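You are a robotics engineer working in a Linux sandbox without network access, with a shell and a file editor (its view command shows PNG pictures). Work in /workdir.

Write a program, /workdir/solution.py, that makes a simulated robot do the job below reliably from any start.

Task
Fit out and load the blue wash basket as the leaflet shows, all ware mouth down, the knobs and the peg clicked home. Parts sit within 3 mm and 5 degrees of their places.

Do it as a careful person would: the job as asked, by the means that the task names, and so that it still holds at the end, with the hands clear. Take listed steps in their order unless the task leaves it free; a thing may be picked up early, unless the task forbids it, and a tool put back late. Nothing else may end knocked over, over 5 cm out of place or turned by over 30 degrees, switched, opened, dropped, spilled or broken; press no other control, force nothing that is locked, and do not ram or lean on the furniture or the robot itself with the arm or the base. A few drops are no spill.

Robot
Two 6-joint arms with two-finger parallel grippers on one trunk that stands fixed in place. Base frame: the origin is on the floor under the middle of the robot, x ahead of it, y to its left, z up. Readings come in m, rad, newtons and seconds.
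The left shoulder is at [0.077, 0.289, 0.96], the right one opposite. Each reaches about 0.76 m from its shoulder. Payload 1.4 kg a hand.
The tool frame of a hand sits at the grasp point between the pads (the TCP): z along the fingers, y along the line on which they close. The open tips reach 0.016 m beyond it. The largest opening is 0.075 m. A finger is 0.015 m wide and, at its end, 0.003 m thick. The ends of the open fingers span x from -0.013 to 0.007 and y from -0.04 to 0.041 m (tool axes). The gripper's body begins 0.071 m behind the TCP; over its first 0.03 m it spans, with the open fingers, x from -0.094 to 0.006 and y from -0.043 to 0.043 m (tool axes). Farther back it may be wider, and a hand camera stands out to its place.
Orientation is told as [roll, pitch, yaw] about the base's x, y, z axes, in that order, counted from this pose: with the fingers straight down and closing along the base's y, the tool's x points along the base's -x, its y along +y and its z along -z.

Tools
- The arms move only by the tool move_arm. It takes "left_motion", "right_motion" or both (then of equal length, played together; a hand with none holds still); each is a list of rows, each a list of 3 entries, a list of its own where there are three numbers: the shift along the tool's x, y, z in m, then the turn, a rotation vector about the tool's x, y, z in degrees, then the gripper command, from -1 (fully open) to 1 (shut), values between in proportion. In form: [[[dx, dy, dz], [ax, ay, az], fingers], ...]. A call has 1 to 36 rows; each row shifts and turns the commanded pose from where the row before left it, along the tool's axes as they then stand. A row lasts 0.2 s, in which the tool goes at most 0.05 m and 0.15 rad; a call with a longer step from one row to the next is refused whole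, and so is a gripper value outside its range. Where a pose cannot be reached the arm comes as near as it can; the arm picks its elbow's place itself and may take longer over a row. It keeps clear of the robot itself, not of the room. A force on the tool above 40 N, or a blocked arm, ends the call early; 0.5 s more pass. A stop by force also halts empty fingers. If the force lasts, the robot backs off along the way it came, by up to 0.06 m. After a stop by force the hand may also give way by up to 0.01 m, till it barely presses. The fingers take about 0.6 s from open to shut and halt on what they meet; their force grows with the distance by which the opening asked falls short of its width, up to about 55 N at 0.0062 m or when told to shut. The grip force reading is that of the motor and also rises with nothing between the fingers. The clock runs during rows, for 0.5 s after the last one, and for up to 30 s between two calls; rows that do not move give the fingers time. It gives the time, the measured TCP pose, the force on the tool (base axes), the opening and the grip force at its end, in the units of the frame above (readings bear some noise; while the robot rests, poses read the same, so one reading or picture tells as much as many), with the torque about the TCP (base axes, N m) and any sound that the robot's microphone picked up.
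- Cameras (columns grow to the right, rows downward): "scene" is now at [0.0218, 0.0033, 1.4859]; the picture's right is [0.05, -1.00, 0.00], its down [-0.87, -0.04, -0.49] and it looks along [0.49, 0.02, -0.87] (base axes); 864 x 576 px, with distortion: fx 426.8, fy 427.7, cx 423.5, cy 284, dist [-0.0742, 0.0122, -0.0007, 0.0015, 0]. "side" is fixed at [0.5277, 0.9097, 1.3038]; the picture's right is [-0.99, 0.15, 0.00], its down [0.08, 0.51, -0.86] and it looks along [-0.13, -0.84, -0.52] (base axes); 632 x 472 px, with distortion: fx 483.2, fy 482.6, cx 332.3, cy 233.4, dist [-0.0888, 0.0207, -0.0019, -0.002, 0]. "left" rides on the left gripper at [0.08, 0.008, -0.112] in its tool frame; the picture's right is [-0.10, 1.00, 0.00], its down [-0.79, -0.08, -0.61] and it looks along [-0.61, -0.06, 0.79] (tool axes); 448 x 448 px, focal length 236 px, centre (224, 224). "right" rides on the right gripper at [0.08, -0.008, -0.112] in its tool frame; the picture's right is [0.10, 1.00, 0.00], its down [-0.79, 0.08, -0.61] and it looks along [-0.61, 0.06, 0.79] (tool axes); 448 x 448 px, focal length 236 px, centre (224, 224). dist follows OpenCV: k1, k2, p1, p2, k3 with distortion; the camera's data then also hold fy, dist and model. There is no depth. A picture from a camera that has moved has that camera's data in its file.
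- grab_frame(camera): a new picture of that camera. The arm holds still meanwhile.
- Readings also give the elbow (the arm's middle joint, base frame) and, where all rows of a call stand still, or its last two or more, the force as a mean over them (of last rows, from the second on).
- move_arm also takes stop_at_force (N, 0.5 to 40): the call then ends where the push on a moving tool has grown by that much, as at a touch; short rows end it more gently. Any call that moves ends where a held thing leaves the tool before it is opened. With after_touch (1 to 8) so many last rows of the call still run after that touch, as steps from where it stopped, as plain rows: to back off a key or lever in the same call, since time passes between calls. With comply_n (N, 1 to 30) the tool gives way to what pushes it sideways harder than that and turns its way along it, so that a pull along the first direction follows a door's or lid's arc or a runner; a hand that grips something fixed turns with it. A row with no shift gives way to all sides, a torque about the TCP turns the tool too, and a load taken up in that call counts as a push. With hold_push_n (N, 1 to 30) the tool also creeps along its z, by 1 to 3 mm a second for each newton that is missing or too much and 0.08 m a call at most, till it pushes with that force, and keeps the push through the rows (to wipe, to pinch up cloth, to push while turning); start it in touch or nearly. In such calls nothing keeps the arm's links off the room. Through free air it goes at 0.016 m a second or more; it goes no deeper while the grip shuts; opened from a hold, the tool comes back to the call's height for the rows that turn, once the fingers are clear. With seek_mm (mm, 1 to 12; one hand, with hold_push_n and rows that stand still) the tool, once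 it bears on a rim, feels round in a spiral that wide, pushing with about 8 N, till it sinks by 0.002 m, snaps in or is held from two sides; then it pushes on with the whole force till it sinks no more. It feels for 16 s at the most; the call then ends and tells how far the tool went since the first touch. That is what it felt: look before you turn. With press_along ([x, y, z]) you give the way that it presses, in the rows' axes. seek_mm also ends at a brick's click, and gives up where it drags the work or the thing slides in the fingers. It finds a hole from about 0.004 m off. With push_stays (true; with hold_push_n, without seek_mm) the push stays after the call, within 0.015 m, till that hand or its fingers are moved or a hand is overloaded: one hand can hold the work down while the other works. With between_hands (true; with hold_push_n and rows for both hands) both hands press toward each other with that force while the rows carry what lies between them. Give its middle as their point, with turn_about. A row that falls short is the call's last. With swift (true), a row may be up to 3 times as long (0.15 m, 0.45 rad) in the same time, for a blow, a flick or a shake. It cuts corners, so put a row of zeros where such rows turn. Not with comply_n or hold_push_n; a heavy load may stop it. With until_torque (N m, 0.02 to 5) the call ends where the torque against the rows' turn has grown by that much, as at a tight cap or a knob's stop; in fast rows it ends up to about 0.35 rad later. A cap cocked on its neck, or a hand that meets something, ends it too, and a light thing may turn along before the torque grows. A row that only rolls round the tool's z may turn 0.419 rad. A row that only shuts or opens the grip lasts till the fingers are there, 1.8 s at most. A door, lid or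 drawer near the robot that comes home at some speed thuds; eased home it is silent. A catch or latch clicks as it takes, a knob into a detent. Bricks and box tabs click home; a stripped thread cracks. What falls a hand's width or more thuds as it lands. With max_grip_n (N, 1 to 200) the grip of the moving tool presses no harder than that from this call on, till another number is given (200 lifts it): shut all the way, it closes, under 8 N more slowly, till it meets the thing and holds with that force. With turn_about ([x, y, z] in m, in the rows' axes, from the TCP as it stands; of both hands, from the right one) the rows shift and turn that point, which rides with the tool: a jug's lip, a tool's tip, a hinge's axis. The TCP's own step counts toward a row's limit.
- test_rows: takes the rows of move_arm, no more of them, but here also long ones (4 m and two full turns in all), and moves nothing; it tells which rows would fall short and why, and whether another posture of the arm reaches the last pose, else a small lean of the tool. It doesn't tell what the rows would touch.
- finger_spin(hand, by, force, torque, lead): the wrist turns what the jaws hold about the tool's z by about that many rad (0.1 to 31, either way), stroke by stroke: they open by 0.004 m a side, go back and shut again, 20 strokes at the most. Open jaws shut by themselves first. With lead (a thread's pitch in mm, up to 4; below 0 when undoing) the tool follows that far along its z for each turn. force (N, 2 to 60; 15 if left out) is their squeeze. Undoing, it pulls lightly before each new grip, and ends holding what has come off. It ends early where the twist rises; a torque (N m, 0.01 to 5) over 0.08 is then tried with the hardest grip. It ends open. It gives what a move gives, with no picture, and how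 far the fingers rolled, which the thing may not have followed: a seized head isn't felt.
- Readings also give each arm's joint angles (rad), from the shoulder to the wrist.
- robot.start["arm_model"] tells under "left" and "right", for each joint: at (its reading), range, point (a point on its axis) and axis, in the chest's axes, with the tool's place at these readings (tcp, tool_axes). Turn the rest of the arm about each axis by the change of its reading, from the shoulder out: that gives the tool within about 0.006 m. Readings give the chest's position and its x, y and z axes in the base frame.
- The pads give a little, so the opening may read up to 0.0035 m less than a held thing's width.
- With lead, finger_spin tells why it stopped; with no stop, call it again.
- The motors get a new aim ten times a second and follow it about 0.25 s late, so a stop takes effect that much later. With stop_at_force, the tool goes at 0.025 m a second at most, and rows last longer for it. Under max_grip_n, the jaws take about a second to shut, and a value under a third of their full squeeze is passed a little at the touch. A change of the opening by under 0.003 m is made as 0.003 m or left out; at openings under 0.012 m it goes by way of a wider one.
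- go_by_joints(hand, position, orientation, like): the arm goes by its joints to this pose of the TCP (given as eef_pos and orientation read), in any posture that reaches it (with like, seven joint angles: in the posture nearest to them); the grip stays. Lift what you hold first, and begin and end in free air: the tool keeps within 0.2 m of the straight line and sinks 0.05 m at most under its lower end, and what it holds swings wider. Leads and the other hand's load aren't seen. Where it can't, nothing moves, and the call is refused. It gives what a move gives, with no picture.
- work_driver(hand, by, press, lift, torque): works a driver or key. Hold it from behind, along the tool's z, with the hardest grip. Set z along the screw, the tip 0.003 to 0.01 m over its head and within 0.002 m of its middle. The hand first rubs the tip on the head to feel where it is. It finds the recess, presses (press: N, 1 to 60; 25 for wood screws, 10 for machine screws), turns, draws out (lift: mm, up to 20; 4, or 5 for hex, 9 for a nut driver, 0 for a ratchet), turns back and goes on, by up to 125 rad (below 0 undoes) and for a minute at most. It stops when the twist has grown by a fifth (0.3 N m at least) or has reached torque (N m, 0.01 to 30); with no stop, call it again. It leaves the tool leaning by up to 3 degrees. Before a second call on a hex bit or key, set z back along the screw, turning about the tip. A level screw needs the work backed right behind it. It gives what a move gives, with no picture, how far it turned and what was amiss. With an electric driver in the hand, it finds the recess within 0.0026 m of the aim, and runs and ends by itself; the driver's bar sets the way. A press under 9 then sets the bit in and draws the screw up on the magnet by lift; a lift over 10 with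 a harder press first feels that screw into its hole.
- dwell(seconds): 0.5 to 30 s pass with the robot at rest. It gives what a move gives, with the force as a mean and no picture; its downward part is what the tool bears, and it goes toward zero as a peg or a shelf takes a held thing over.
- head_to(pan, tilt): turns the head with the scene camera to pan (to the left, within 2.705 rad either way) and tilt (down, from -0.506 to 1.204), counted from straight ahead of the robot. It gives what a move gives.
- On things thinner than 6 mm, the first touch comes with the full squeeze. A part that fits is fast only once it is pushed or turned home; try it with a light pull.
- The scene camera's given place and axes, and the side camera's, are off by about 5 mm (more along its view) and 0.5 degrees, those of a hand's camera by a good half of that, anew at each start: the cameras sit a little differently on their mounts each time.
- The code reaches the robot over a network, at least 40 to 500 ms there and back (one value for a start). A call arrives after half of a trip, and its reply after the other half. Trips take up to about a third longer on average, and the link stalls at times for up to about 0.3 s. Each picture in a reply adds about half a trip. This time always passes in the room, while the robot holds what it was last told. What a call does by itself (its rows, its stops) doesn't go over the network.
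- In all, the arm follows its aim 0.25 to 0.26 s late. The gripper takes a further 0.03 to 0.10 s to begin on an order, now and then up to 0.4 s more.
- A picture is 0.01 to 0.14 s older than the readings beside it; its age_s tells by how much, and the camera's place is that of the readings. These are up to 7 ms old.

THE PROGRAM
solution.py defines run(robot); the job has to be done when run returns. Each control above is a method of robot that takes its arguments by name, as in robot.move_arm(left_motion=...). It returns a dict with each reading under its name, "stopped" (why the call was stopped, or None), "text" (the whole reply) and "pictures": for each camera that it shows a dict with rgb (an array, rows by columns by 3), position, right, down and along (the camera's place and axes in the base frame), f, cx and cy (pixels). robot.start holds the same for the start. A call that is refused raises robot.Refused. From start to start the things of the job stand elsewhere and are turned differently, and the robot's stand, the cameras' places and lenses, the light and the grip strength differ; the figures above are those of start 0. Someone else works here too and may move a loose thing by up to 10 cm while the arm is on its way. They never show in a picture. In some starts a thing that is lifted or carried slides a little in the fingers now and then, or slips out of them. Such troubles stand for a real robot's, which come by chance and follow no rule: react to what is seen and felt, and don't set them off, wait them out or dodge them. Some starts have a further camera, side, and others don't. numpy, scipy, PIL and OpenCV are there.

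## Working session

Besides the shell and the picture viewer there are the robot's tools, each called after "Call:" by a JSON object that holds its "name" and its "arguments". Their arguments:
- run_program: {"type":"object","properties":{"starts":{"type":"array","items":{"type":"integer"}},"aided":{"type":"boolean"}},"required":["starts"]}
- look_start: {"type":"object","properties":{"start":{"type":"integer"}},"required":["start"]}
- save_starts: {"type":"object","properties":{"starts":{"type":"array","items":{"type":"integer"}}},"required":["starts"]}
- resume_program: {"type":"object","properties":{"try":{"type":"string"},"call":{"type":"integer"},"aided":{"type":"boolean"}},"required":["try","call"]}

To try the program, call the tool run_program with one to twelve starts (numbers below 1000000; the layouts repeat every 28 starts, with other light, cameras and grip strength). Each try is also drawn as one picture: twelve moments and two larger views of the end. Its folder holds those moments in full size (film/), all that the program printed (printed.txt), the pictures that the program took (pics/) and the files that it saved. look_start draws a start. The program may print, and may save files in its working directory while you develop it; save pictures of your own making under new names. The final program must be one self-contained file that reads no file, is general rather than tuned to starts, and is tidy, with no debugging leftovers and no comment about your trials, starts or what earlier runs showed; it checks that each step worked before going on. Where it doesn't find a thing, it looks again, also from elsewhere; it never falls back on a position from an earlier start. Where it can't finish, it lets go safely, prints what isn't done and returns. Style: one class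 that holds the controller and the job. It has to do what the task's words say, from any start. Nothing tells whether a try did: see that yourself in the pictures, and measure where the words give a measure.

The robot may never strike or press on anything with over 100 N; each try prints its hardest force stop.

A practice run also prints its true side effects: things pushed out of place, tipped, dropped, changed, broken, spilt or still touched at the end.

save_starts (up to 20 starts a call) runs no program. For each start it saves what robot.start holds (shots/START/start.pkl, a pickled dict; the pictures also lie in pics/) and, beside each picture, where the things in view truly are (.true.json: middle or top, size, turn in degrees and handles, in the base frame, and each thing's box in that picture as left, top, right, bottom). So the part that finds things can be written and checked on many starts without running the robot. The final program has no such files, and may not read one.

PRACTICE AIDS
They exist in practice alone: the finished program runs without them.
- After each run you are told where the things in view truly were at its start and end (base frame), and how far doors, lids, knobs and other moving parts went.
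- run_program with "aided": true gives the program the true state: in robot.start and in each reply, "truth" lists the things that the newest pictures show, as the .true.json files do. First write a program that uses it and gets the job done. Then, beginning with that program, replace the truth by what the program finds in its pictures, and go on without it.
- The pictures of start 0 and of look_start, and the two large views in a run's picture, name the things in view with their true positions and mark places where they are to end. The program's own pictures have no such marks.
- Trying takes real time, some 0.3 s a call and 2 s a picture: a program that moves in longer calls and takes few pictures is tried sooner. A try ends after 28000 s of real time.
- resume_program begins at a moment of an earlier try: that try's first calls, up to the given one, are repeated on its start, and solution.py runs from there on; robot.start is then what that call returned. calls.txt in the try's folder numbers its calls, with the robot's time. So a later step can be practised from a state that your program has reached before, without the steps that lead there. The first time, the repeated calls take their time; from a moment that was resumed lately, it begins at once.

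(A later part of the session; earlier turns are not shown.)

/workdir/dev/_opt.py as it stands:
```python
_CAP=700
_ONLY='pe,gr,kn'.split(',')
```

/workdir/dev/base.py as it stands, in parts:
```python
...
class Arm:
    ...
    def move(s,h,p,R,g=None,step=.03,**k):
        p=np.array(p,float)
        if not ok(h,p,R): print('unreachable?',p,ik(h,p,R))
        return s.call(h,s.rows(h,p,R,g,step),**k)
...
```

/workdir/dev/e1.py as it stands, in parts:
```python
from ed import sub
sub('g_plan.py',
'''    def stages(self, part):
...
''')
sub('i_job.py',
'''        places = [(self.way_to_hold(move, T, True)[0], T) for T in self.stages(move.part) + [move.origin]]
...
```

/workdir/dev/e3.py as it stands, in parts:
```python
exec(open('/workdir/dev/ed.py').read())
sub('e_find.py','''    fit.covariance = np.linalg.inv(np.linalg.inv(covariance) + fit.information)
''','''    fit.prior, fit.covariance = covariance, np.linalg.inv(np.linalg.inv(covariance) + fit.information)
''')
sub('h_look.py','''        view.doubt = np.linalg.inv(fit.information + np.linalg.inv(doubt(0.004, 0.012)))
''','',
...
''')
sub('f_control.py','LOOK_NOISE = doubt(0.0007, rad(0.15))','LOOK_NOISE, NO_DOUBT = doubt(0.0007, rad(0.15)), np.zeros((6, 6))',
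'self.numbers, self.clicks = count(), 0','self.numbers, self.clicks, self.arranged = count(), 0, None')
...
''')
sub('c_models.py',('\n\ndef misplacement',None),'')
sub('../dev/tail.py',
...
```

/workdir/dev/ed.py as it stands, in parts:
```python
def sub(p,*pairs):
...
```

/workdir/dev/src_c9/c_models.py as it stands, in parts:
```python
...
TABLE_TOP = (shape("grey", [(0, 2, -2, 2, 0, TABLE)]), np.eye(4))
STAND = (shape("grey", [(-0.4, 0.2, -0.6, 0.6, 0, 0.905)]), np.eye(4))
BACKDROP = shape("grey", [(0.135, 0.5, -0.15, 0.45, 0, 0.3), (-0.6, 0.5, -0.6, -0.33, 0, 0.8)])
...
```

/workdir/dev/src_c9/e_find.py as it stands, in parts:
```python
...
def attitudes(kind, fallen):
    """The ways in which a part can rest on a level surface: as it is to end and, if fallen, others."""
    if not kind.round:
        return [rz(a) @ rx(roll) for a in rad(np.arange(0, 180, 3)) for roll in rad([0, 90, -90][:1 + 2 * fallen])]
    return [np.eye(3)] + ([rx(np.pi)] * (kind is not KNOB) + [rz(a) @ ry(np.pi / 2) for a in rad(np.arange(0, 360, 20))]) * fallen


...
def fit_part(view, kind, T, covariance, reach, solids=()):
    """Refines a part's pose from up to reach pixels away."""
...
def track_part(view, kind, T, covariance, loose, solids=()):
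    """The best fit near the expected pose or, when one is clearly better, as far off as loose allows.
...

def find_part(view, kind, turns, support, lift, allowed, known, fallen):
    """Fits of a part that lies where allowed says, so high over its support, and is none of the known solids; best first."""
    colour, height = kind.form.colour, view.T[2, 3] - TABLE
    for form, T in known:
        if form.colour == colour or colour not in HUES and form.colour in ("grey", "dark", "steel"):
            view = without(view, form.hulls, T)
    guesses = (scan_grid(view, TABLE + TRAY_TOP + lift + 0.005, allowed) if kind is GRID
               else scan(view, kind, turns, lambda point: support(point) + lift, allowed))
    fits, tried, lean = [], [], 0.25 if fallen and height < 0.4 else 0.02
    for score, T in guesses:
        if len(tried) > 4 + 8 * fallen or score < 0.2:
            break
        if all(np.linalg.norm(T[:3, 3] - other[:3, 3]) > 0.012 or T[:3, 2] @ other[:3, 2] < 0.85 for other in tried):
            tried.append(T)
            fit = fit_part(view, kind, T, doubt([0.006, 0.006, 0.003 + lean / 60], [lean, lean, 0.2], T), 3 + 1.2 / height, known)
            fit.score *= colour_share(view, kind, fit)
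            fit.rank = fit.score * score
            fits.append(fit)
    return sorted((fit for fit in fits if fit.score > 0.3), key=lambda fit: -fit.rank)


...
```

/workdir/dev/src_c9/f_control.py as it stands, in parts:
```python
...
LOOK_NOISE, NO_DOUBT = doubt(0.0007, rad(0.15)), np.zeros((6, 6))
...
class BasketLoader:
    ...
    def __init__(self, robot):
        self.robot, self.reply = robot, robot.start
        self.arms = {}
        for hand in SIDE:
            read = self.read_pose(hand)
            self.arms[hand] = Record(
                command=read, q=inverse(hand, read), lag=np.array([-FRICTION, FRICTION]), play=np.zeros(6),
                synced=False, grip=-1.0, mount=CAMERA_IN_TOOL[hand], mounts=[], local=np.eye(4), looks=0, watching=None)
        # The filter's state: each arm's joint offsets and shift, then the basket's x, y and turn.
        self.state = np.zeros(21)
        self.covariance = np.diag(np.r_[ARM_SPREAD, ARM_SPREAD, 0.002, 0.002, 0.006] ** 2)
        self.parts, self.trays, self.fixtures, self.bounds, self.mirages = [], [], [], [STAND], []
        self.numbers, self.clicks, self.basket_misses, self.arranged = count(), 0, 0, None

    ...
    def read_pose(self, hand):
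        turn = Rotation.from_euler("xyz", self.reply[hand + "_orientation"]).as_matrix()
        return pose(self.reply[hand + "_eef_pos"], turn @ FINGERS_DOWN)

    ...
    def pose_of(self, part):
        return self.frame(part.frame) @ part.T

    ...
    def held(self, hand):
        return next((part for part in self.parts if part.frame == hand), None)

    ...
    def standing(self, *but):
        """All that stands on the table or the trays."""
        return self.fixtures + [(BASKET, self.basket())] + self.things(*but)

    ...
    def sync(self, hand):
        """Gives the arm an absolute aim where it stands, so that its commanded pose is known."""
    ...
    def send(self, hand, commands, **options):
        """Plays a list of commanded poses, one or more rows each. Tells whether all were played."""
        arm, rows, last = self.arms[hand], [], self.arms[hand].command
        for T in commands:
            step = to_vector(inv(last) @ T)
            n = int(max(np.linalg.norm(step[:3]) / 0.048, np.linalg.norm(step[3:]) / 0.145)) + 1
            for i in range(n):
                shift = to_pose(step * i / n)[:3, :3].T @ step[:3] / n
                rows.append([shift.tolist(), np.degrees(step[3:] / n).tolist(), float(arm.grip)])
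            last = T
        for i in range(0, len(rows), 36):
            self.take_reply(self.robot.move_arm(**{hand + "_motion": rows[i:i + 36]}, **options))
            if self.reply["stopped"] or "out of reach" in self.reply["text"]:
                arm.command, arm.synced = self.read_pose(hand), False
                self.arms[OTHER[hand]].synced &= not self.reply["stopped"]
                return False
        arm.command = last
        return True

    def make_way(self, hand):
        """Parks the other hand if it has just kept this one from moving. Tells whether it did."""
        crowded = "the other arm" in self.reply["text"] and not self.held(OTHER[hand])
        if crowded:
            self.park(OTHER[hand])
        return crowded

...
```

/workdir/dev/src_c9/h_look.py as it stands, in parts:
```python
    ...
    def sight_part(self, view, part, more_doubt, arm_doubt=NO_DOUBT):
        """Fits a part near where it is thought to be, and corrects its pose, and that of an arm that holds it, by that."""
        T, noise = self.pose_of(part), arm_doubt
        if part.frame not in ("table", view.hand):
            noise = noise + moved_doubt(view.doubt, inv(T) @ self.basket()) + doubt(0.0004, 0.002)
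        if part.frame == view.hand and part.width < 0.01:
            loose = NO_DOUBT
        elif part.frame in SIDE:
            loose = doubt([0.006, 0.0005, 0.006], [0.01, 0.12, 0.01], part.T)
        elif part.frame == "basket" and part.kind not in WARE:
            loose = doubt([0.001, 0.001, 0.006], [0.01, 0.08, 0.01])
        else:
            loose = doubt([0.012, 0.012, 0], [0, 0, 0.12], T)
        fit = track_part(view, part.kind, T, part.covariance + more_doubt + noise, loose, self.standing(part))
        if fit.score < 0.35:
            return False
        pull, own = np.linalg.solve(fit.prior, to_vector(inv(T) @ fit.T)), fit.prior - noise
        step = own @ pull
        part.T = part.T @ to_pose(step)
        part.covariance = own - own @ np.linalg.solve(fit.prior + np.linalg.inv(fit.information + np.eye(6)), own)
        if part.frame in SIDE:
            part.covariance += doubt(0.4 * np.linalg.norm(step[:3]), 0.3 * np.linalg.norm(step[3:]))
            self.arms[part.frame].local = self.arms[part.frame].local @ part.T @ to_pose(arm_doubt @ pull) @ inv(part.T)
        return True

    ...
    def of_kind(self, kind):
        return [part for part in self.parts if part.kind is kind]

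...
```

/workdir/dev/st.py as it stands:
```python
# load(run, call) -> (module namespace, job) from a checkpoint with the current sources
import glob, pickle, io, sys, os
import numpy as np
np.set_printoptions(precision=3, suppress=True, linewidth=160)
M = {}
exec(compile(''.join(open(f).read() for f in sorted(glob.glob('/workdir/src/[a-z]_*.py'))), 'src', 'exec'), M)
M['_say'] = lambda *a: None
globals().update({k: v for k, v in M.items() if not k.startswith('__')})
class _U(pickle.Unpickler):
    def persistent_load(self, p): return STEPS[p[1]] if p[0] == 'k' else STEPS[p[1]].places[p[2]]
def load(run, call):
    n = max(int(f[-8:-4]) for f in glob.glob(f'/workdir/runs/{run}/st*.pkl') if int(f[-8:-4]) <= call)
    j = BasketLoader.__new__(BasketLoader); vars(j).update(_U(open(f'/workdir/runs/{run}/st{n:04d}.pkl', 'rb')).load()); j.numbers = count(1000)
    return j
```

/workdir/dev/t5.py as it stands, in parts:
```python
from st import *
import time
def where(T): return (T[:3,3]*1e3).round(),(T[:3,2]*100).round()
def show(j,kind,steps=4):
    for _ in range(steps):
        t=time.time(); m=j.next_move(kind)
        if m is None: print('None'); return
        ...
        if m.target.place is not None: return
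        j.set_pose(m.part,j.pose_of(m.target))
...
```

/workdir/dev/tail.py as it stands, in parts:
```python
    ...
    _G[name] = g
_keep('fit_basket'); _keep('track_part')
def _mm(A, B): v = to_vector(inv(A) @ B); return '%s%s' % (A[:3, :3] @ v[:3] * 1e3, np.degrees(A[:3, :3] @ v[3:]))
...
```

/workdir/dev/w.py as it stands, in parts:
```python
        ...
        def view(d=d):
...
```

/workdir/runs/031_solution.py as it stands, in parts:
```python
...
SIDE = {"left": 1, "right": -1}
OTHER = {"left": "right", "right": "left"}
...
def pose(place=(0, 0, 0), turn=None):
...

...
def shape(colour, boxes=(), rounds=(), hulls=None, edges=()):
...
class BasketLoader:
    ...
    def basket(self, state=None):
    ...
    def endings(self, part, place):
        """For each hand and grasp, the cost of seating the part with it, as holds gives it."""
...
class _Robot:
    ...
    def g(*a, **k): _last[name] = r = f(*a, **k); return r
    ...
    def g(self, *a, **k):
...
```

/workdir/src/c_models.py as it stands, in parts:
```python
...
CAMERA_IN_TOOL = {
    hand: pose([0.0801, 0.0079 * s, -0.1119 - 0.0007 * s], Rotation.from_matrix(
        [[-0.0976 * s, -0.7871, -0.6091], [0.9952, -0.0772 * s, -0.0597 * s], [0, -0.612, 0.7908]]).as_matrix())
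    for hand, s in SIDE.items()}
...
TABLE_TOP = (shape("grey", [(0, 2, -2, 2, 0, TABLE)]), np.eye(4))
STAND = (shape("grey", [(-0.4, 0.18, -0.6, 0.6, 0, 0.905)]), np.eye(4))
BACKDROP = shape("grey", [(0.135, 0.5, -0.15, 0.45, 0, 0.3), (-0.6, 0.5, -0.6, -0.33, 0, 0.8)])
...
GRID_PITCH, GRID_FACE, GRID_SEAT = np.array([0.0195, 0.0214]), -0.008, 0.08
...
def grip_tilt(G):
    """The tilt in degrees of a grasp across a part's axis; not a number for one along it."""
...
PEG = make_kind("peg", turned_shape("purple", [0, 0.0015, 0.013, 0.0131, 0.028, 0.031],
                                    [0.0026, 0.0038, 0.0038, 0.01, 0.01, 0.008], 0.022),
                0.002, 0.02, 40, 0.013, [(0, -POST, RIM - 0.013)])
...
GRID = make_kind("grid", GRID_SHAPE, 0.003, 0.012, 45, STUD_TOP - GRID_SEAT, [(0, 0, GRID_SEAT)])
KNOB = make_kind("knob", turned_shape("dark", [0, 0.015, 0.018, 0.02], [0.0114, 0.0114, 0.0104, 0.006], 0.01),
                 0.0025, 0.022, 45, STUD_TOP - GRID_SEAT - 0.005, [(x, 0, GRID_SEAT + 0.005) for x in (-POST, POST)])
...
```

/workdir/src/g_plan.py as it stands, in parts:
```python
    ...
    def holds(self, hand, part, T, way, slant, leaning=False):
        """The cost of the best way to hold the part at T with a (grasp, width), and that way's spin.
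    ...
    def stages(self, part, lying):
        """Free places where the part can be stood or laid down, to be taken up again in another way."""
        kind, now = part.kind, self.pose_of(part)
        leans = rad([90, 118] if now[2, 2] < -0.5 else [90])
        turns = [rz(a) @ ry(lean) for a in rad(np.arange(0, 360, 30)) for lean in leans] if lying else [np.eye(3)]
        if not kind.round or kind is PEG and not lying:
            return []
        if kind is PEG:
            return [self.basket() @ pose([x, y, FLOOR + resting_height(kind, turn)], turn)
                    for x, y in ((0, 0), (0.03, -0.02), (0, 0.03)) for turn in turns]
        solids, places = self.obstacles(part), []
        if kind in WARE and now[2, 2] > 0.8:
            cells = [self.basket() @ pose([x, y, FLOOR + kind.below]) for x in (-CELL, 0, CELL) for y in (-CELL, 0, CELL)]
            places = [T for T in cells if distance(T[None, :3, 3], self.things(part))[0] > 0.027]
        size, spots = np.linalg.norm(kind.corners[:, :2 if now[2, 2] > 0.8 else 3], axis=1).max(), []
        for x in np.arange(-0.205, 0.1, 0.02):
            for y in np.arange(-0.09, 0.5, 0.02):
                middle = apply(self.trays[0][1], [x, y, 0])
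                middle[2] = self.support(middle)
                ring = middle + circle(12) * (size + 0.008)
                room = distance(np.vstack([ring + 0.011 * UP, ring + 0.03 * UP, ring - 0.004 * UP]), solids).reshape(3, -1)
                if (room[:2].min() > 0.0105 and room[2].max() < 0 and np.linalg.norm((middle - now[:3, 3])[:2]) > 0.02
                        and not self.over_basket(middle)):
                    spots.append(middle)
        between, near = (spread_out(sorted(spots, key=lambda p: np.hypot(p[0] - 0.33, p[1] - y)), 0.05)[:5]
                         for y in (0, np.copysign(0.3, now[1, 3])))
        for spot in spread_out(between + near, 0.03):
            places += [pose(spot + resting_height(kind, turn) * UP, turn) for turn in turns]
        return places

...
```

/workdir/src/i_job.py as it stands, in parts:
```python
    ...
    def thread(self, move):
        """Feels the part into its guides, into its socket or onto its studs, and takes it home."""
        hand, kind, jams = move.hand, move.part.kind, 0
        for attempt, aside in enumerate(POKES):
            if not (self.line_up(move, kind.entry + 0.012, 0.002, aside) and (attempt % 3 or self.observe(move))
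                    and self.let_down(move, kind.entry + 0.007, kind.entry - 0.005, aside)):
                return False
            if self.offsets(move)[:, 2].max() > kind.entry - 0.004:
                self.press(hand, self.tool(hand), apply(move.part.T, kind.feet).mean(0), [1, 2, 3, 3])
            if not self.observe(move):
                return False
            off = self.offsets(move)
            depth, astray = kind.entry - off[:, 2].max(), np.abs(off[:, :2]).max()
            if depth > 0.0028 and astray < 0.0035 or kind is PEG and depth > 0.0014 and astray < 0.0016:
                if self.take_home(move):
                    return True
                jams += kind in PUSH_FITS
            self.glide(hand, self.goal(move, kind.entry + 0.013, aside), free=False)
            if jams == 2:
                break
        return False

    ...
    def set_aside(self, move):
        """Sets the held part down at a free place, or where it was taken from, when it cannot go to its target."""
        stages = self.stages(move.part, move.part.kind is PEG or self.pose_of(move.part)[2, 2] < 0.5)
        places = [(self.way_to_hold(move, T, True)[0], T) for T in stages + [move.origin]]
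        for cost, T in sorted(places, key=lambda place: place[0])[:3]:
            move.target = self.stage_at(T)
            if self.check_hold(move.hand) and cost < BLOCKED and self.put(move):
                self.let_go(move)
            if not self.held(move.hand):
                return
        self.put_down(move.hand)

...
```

```bash
cd /workdir/dev; cat > e2.py <<'EOF'
from ed import sub
sub('c_models.py','(-0.4, 0.18, -0.6, 0.6, 0, 0.905)','(-0.4, 0.2, -0.6, 0.6, 0, 0.905)')
sub('e_find.py','''def find_part(view''','''def track_grid(view, T, covariance, solids):
    """The grid's holes fit almost as well a pitch off, so fits from all round the expected pose are compared."""
    fits = [fit_part(view, GRID, T @ pose([*(0.65 * GRID_PITCH * step), 0]), covariance, 11, solids)
            for step in product((0, -1, 1), repeat=2)]
    return max(fits, key=lambda fit: fit.score + 0.04 * (fit is fits[0]))


def find_part(view''')
sub('h_look.py','''        if part.frame == view.hand and part.width < 0.01:
            loose = NO_DOUBT
''','''        if part.frame == view.hand and part.width < 0.01 or part.frame == OTHER[view.hand] and part.kind.round:
            loose = NO_DOUBT
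''',
'''        fit = track_part(view, part.kind, T, part.covariance + more_doubt + noise, loose, self.standing(part))
''','''        if part.kind is GRID and part.frame != view.hand:
            fit = track_grid(view, T, part.covariance + more_doubt + noise + 0.1 * loose, self.standing(part))
        else:
            fit = track_part(view, part.kind, T, part.covariance + more_doubt + noise, loose, self.standing(part))
''')
sub('f_control.py','''            if self.reply["stopped"] or "out of reach" in self.reply["text"]:
                arm.command, arm.synced = self.read_pose(hand), False
                self.arms[OTHER[hand]].synced &= not self.reply["stopped"]
                return False
''','''            arm.crowded = "the other arm" in self.reply["text"]
            if self.reply["stopped"] or "out of reach" in self.reply["text"]:
                arm.command, arm.synced = self.read_pose(hand), False
                if self.reply["stopped"]:
                    self.arms[OTHER[hand]].synced = False
                else:
                    self.sync(hand)
                return False
''',
'''        crowded = "the other arm" in self.reply["text"] and not self.held(OTHER[hand])
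''','''        crowded = self.arms[hand].crowded and not self.held(OTHER[hand])
''',
'''                synced=False, grip=-1.0, mount=CAMERA_IN_TOOL[hand], mounts=[], local=np.eye(4), looks=0, watching=None)
''','''                synced=False, crowded=False, grip=-1.0, mount=CAMERA_IN_TOOL[hand], mounts=[], local=np.eye(4),
                looks=0, watching=None)
''')
sub('g_plan.py','''        if not kind.round or kind is PEG and not lying:
            return []
''','''        if not kind.round:
            return []
''')
sub('i_job.py','''        stages = self.stages(move.part, move.part.kind is PEG or self.pose_of(move.part)[2, 2] < 0.5)
''','''        stages = self.stages(move.part, False) + self.stages(move.part, True) * (move.part.kind is PEG or move.part.fallen)
''',
'''kind is PEG and depth > 0.0014 and astray < 0.0016''','''kind is PEG and depth > 0.0006 and astray < 0.002''',
'''            if jams == 2:''','''            if jams == 3:''')
EOF
python3 e2.py; sed -i "s/^_keep('fit_basket'); _keep('track_part')/_keep('fit_basket'); _keep('track_part'); _tg = track_grid\ndef track_grid(*a): _last['track_part'] = r = _tg(*a); return r/" tail.py
cat > t2.py <<'EOF'
from st import *
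j=load('031_start274',100); part=j.of_kind(PEG)[0]
T=j.pose_of(part); print(T[:3,3],T[:3,2], j.fixtures[0][1][:3,3], j.trays[0][1][:3,3],[p.T[:3,3] for p in j.of_kind(KNOB)])
for hand in SIDE:
    print(hand,[(round(grip_tilt(G)) if np.isfinite(grip_tilt(G)) else 'ax', round(float(j.holds(hand,part,T,(G,w),0.35)[0]),1)) for G,w in PEG.grasps if j.holds(hand,part,T,(G,w),0.35)[0]<np.inf])
EOF
export OMP_NUM_THREADS=1; python3 t2.py; cd ..; python3 dev/pv.py 031_start274 4 2 54:144,200,160,160 56:144,200,160,160 031_start285/61:144,200,160,160 031_start285/72:144,160,160,200; cp v/a.png v/b.png; python3 dev/pv.py 031_start285 3 0.9 76 78 83; python3 -c "
import cv2,numpy as np
a=cv2.imread('v/b.png'); b=cv2.imread('v/a.png'); w=max(a.shape[1],b.shape[1])
cv2.imwrite('v/a.png',np.vstack([cv2.copyMakeBorder(i,0,0,0,w-i.shape[1],0) for i in (a,b)]))"
```

```text
[ 0.441 -0.305  0.757] [ 0.489 -0.872 -0.001] [ 0.465 -0.297  0.74 ] [ 0.627 -0.218  0.74 ] [array([ 0.478, -0.219,  0.758]), array([ 0.417, -0.198,  0.75 ])]
left [(150, 150.1)]
right [(-150, 200.2), (-135, 138.3), (-120, 134.5), (-105, 133.1), (-90, 134.0), (56, 134.7), (60, 133.5), (64, 132.8), (75, 131.4), (90, 130.7), (105, 131.0), (120, 131.7), (135, 132.8), (150, 151.2), ('ax', 3.5)]
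```

View /workdir/v/a.png

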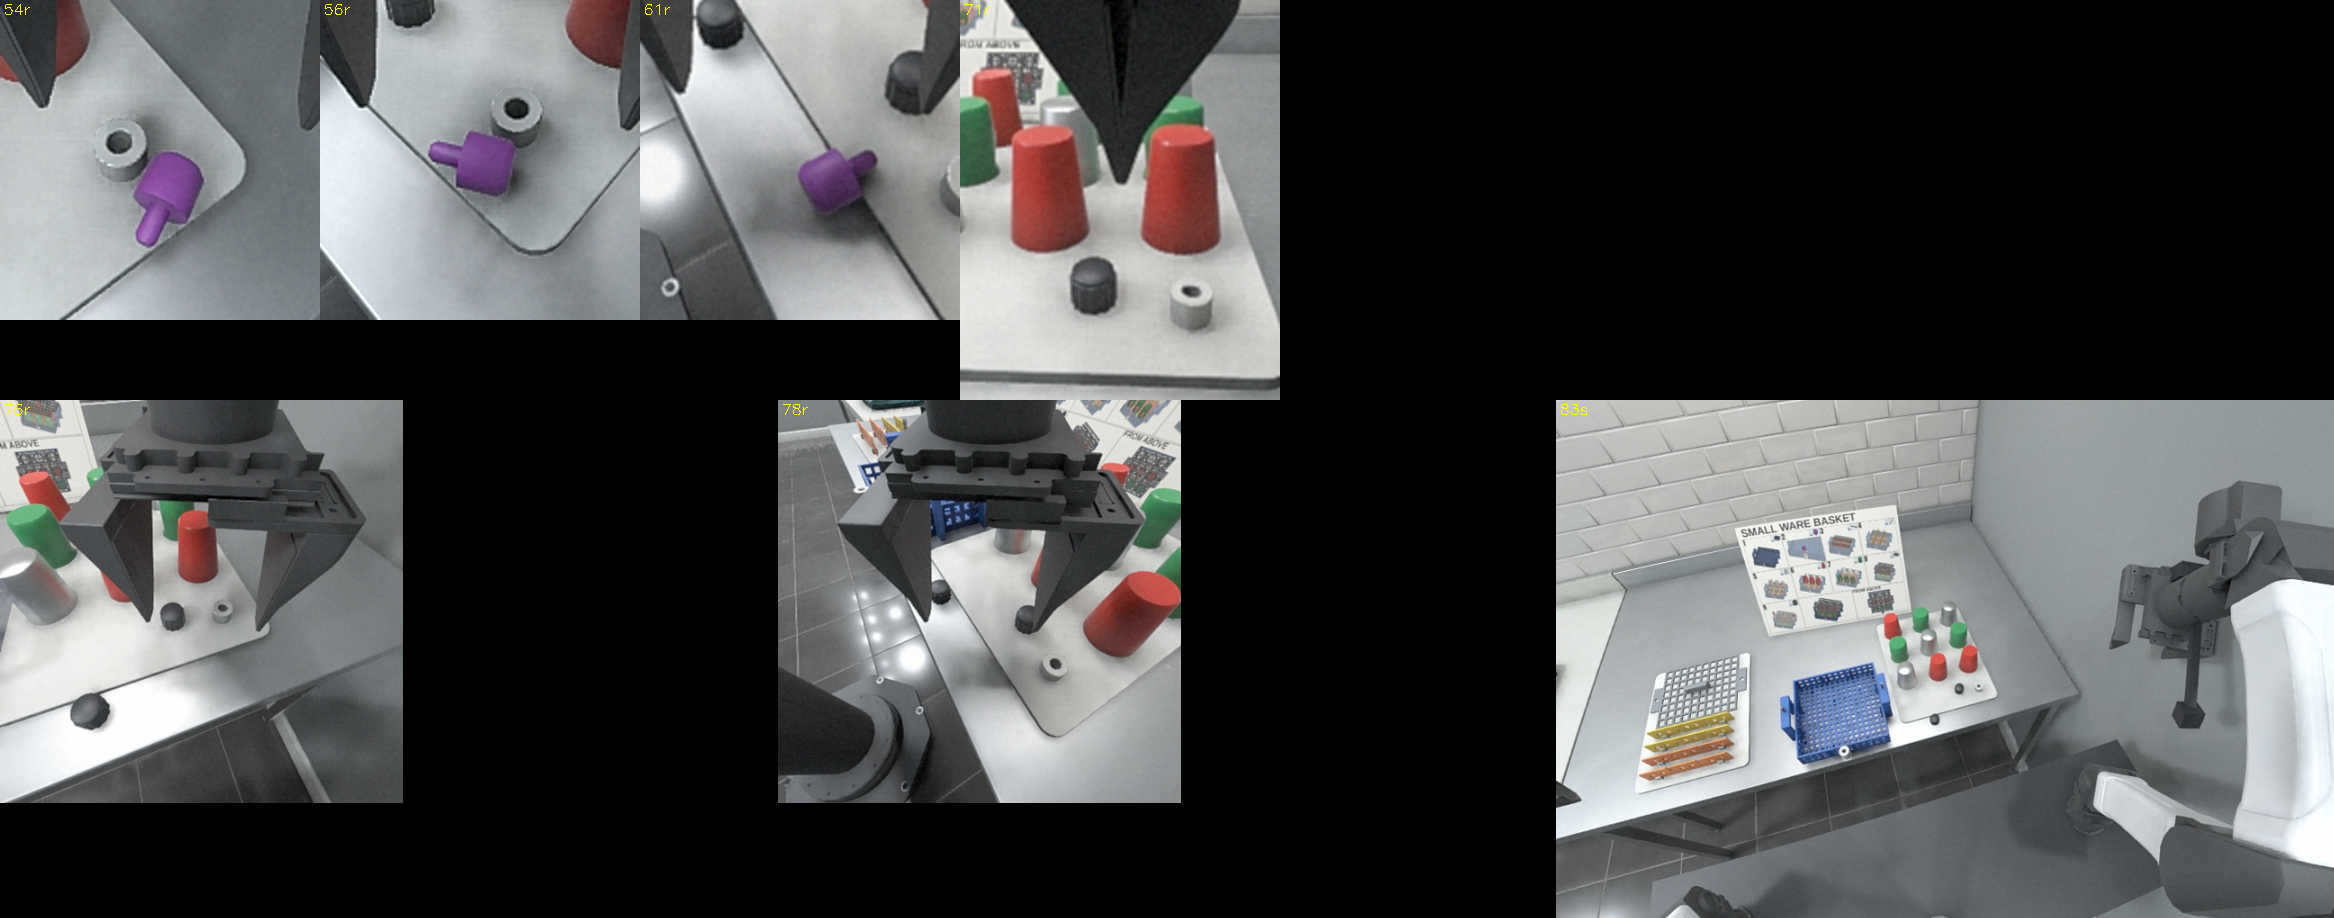

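```bash
cd /workdir/dev; sed -i "s/j.numbers = count(1000)$/j.numbers = count(1000)\n    for a in j.arms.values(): vars(a).setdefault('crowded', False)/" st.py; cat > t2.py <<'EOF'
from t5 import *
j=load('031_start274',60); part=j.of_kind(PEG)[0]; print(j.basket()[:3,3], part.examined)
end=j.endings(part,PEG.places[0]); ways=list(product(SIDE,PEG.grasps))
print([(h[0],round(grip_tilt(G)),round(float(e[0]),1)) for (h,(G,w)),e in zip(ways,end) if e[0]<100 and np.isfinite(grip_tilt(G))])
for T in j.stages(part,True)[:12]:
    print(T[:3,3],T[:3,2],[round(float(j.holds('right',part,T,g,0.05)[0]),1) for g in PEG.grasps[-2:]],[round(float(j.holds('right',part,T,g,0.05)[0]),1) for g in PEG.grasps if 60<grip_tilt(g[0])<110])
show(j,PEG)
EOF
export OMP_NUM_THREADS=1; python3 t2.py
```

```text
[0.503 0.038 0.74 ] True
[('l', 0, 1.0), ('l', 10, 1.2), ('l', 18, 1.6), ('l', 25, 2.1), ('r', 0, 1.8), ('r', 10, 1.3), ('r', 18, 1.7), ('r', 25, 2.2), ('r', 31, 2.5), ('r', 36, 2.6), ('r', 40, 2.8), ('r', 43, 2.9), ('r', 46, 3.1), ('r', 52, 3.3), ('r', 56, 3.4), ('r', 60, 3.5), ('r', 64, 3.7), ('r', 75, 4.5), ('r', 90, 5.9)]
[0.503 0.038 0.757] [-0.038 -0.999  0.   ] [inf, 5.8] [inf, inf, inf, inf]
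[0.503 0.038 0.757] [ 0.467 -0.884  0.   ] [inf, 5.5] [inf, inf, inf, inf]
[0.503 0.038 0.757] [ 0.846 -0.533  0.   ] [inf, 5.5] [inf, inf, inf, inf]
[0.503 0.038 0.757] [ 0.999 -0.038  0.   ] [inf, 139.0] [inf, inf, inf, inf]
[0.503 0.038 0.757] [0.884 0.467 0.   ] [inf, inf] [inf, inf, inf, inf]
[0.503 0.038 0.757] [0.533 0.846 0.   ] [8.2, 7.0] [inf, inf, inf, inf]
[0.503 0.038 0.757] [0.038 0.999 0.   ] [5.7, inf] [inf, inf, inf, inf]
[0.503 0.038 0.757] [-0.467  0.884  0.   ] [5.4, inf] [inf, inf, inf, inf]
[0.503 0.038 0.757] [-0.846  0.533  0.   ] [5.6, inf] [9.3, inf, inf, inf]
[0.503 0.038 0.757] [-0.999  0.038  0.   ] [139.2, inf] [inf, inf, inf, inf]
[0.503 0.038 0.757] [-0.884 -0.467  0.   ] [inf, inf] [inf, inf, inf, inf]
[0.503 0.038 0.757] [-0.533 -0.846  0.   ] [162.2, 10.7] [inf, inf, inf, inf]
None
```

```bash
cd /workdir && wc -l src/*.py && ls runs | tail -20 && cat build.sh dev.sh
```

```text
   142 src/a_geom.py
    97 src/b_shape.py
   202 src/c_models.py
   200 src/d_vision.py
   215 src/e_find.py
   273 src/f_control.py
   211 src/g_plan.py
   341 src/h_look.py
   476 src/i_job.py
  2157 total
029_start260
029_start263
029_start264
029_start265
029_start266
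029_start267
030_start265
031_solution.py
031_start268
031_start269
031_start270
031_start271
031_start272
031_start273
031_start274
031_start275
031_start276
031_start277
031_start285
031_start293
#!/bin/bash
cd /workdir; cat src/[a-z]_*.py "$@" > solution.py; python3 -m py_compile solution.py && date
#!/bin/bash
# [CAP=n] [HOOK=file] dev.sh [only-list|all] [run-dir call]
cd /workdir; echo "_CAP=${CAP:-900}" > dev/_opt.py
[ -n "$1" ] && [ "$1" != all ] && echo "_ONLY='$1'.split(',')" >> dev/_opt.py
[ -n "$2" ] && python3 -c "
import base64,zlib,sys
print('_STATE=%r;_CALL=$3'%base64.b64encode(zlib.compress(open('runs/$2/st%04d.pkl'%$3,'rb').read())))" >> dev/_opt.py
./build.sh dev/_opt.py $HOOK dev/tail.py
```

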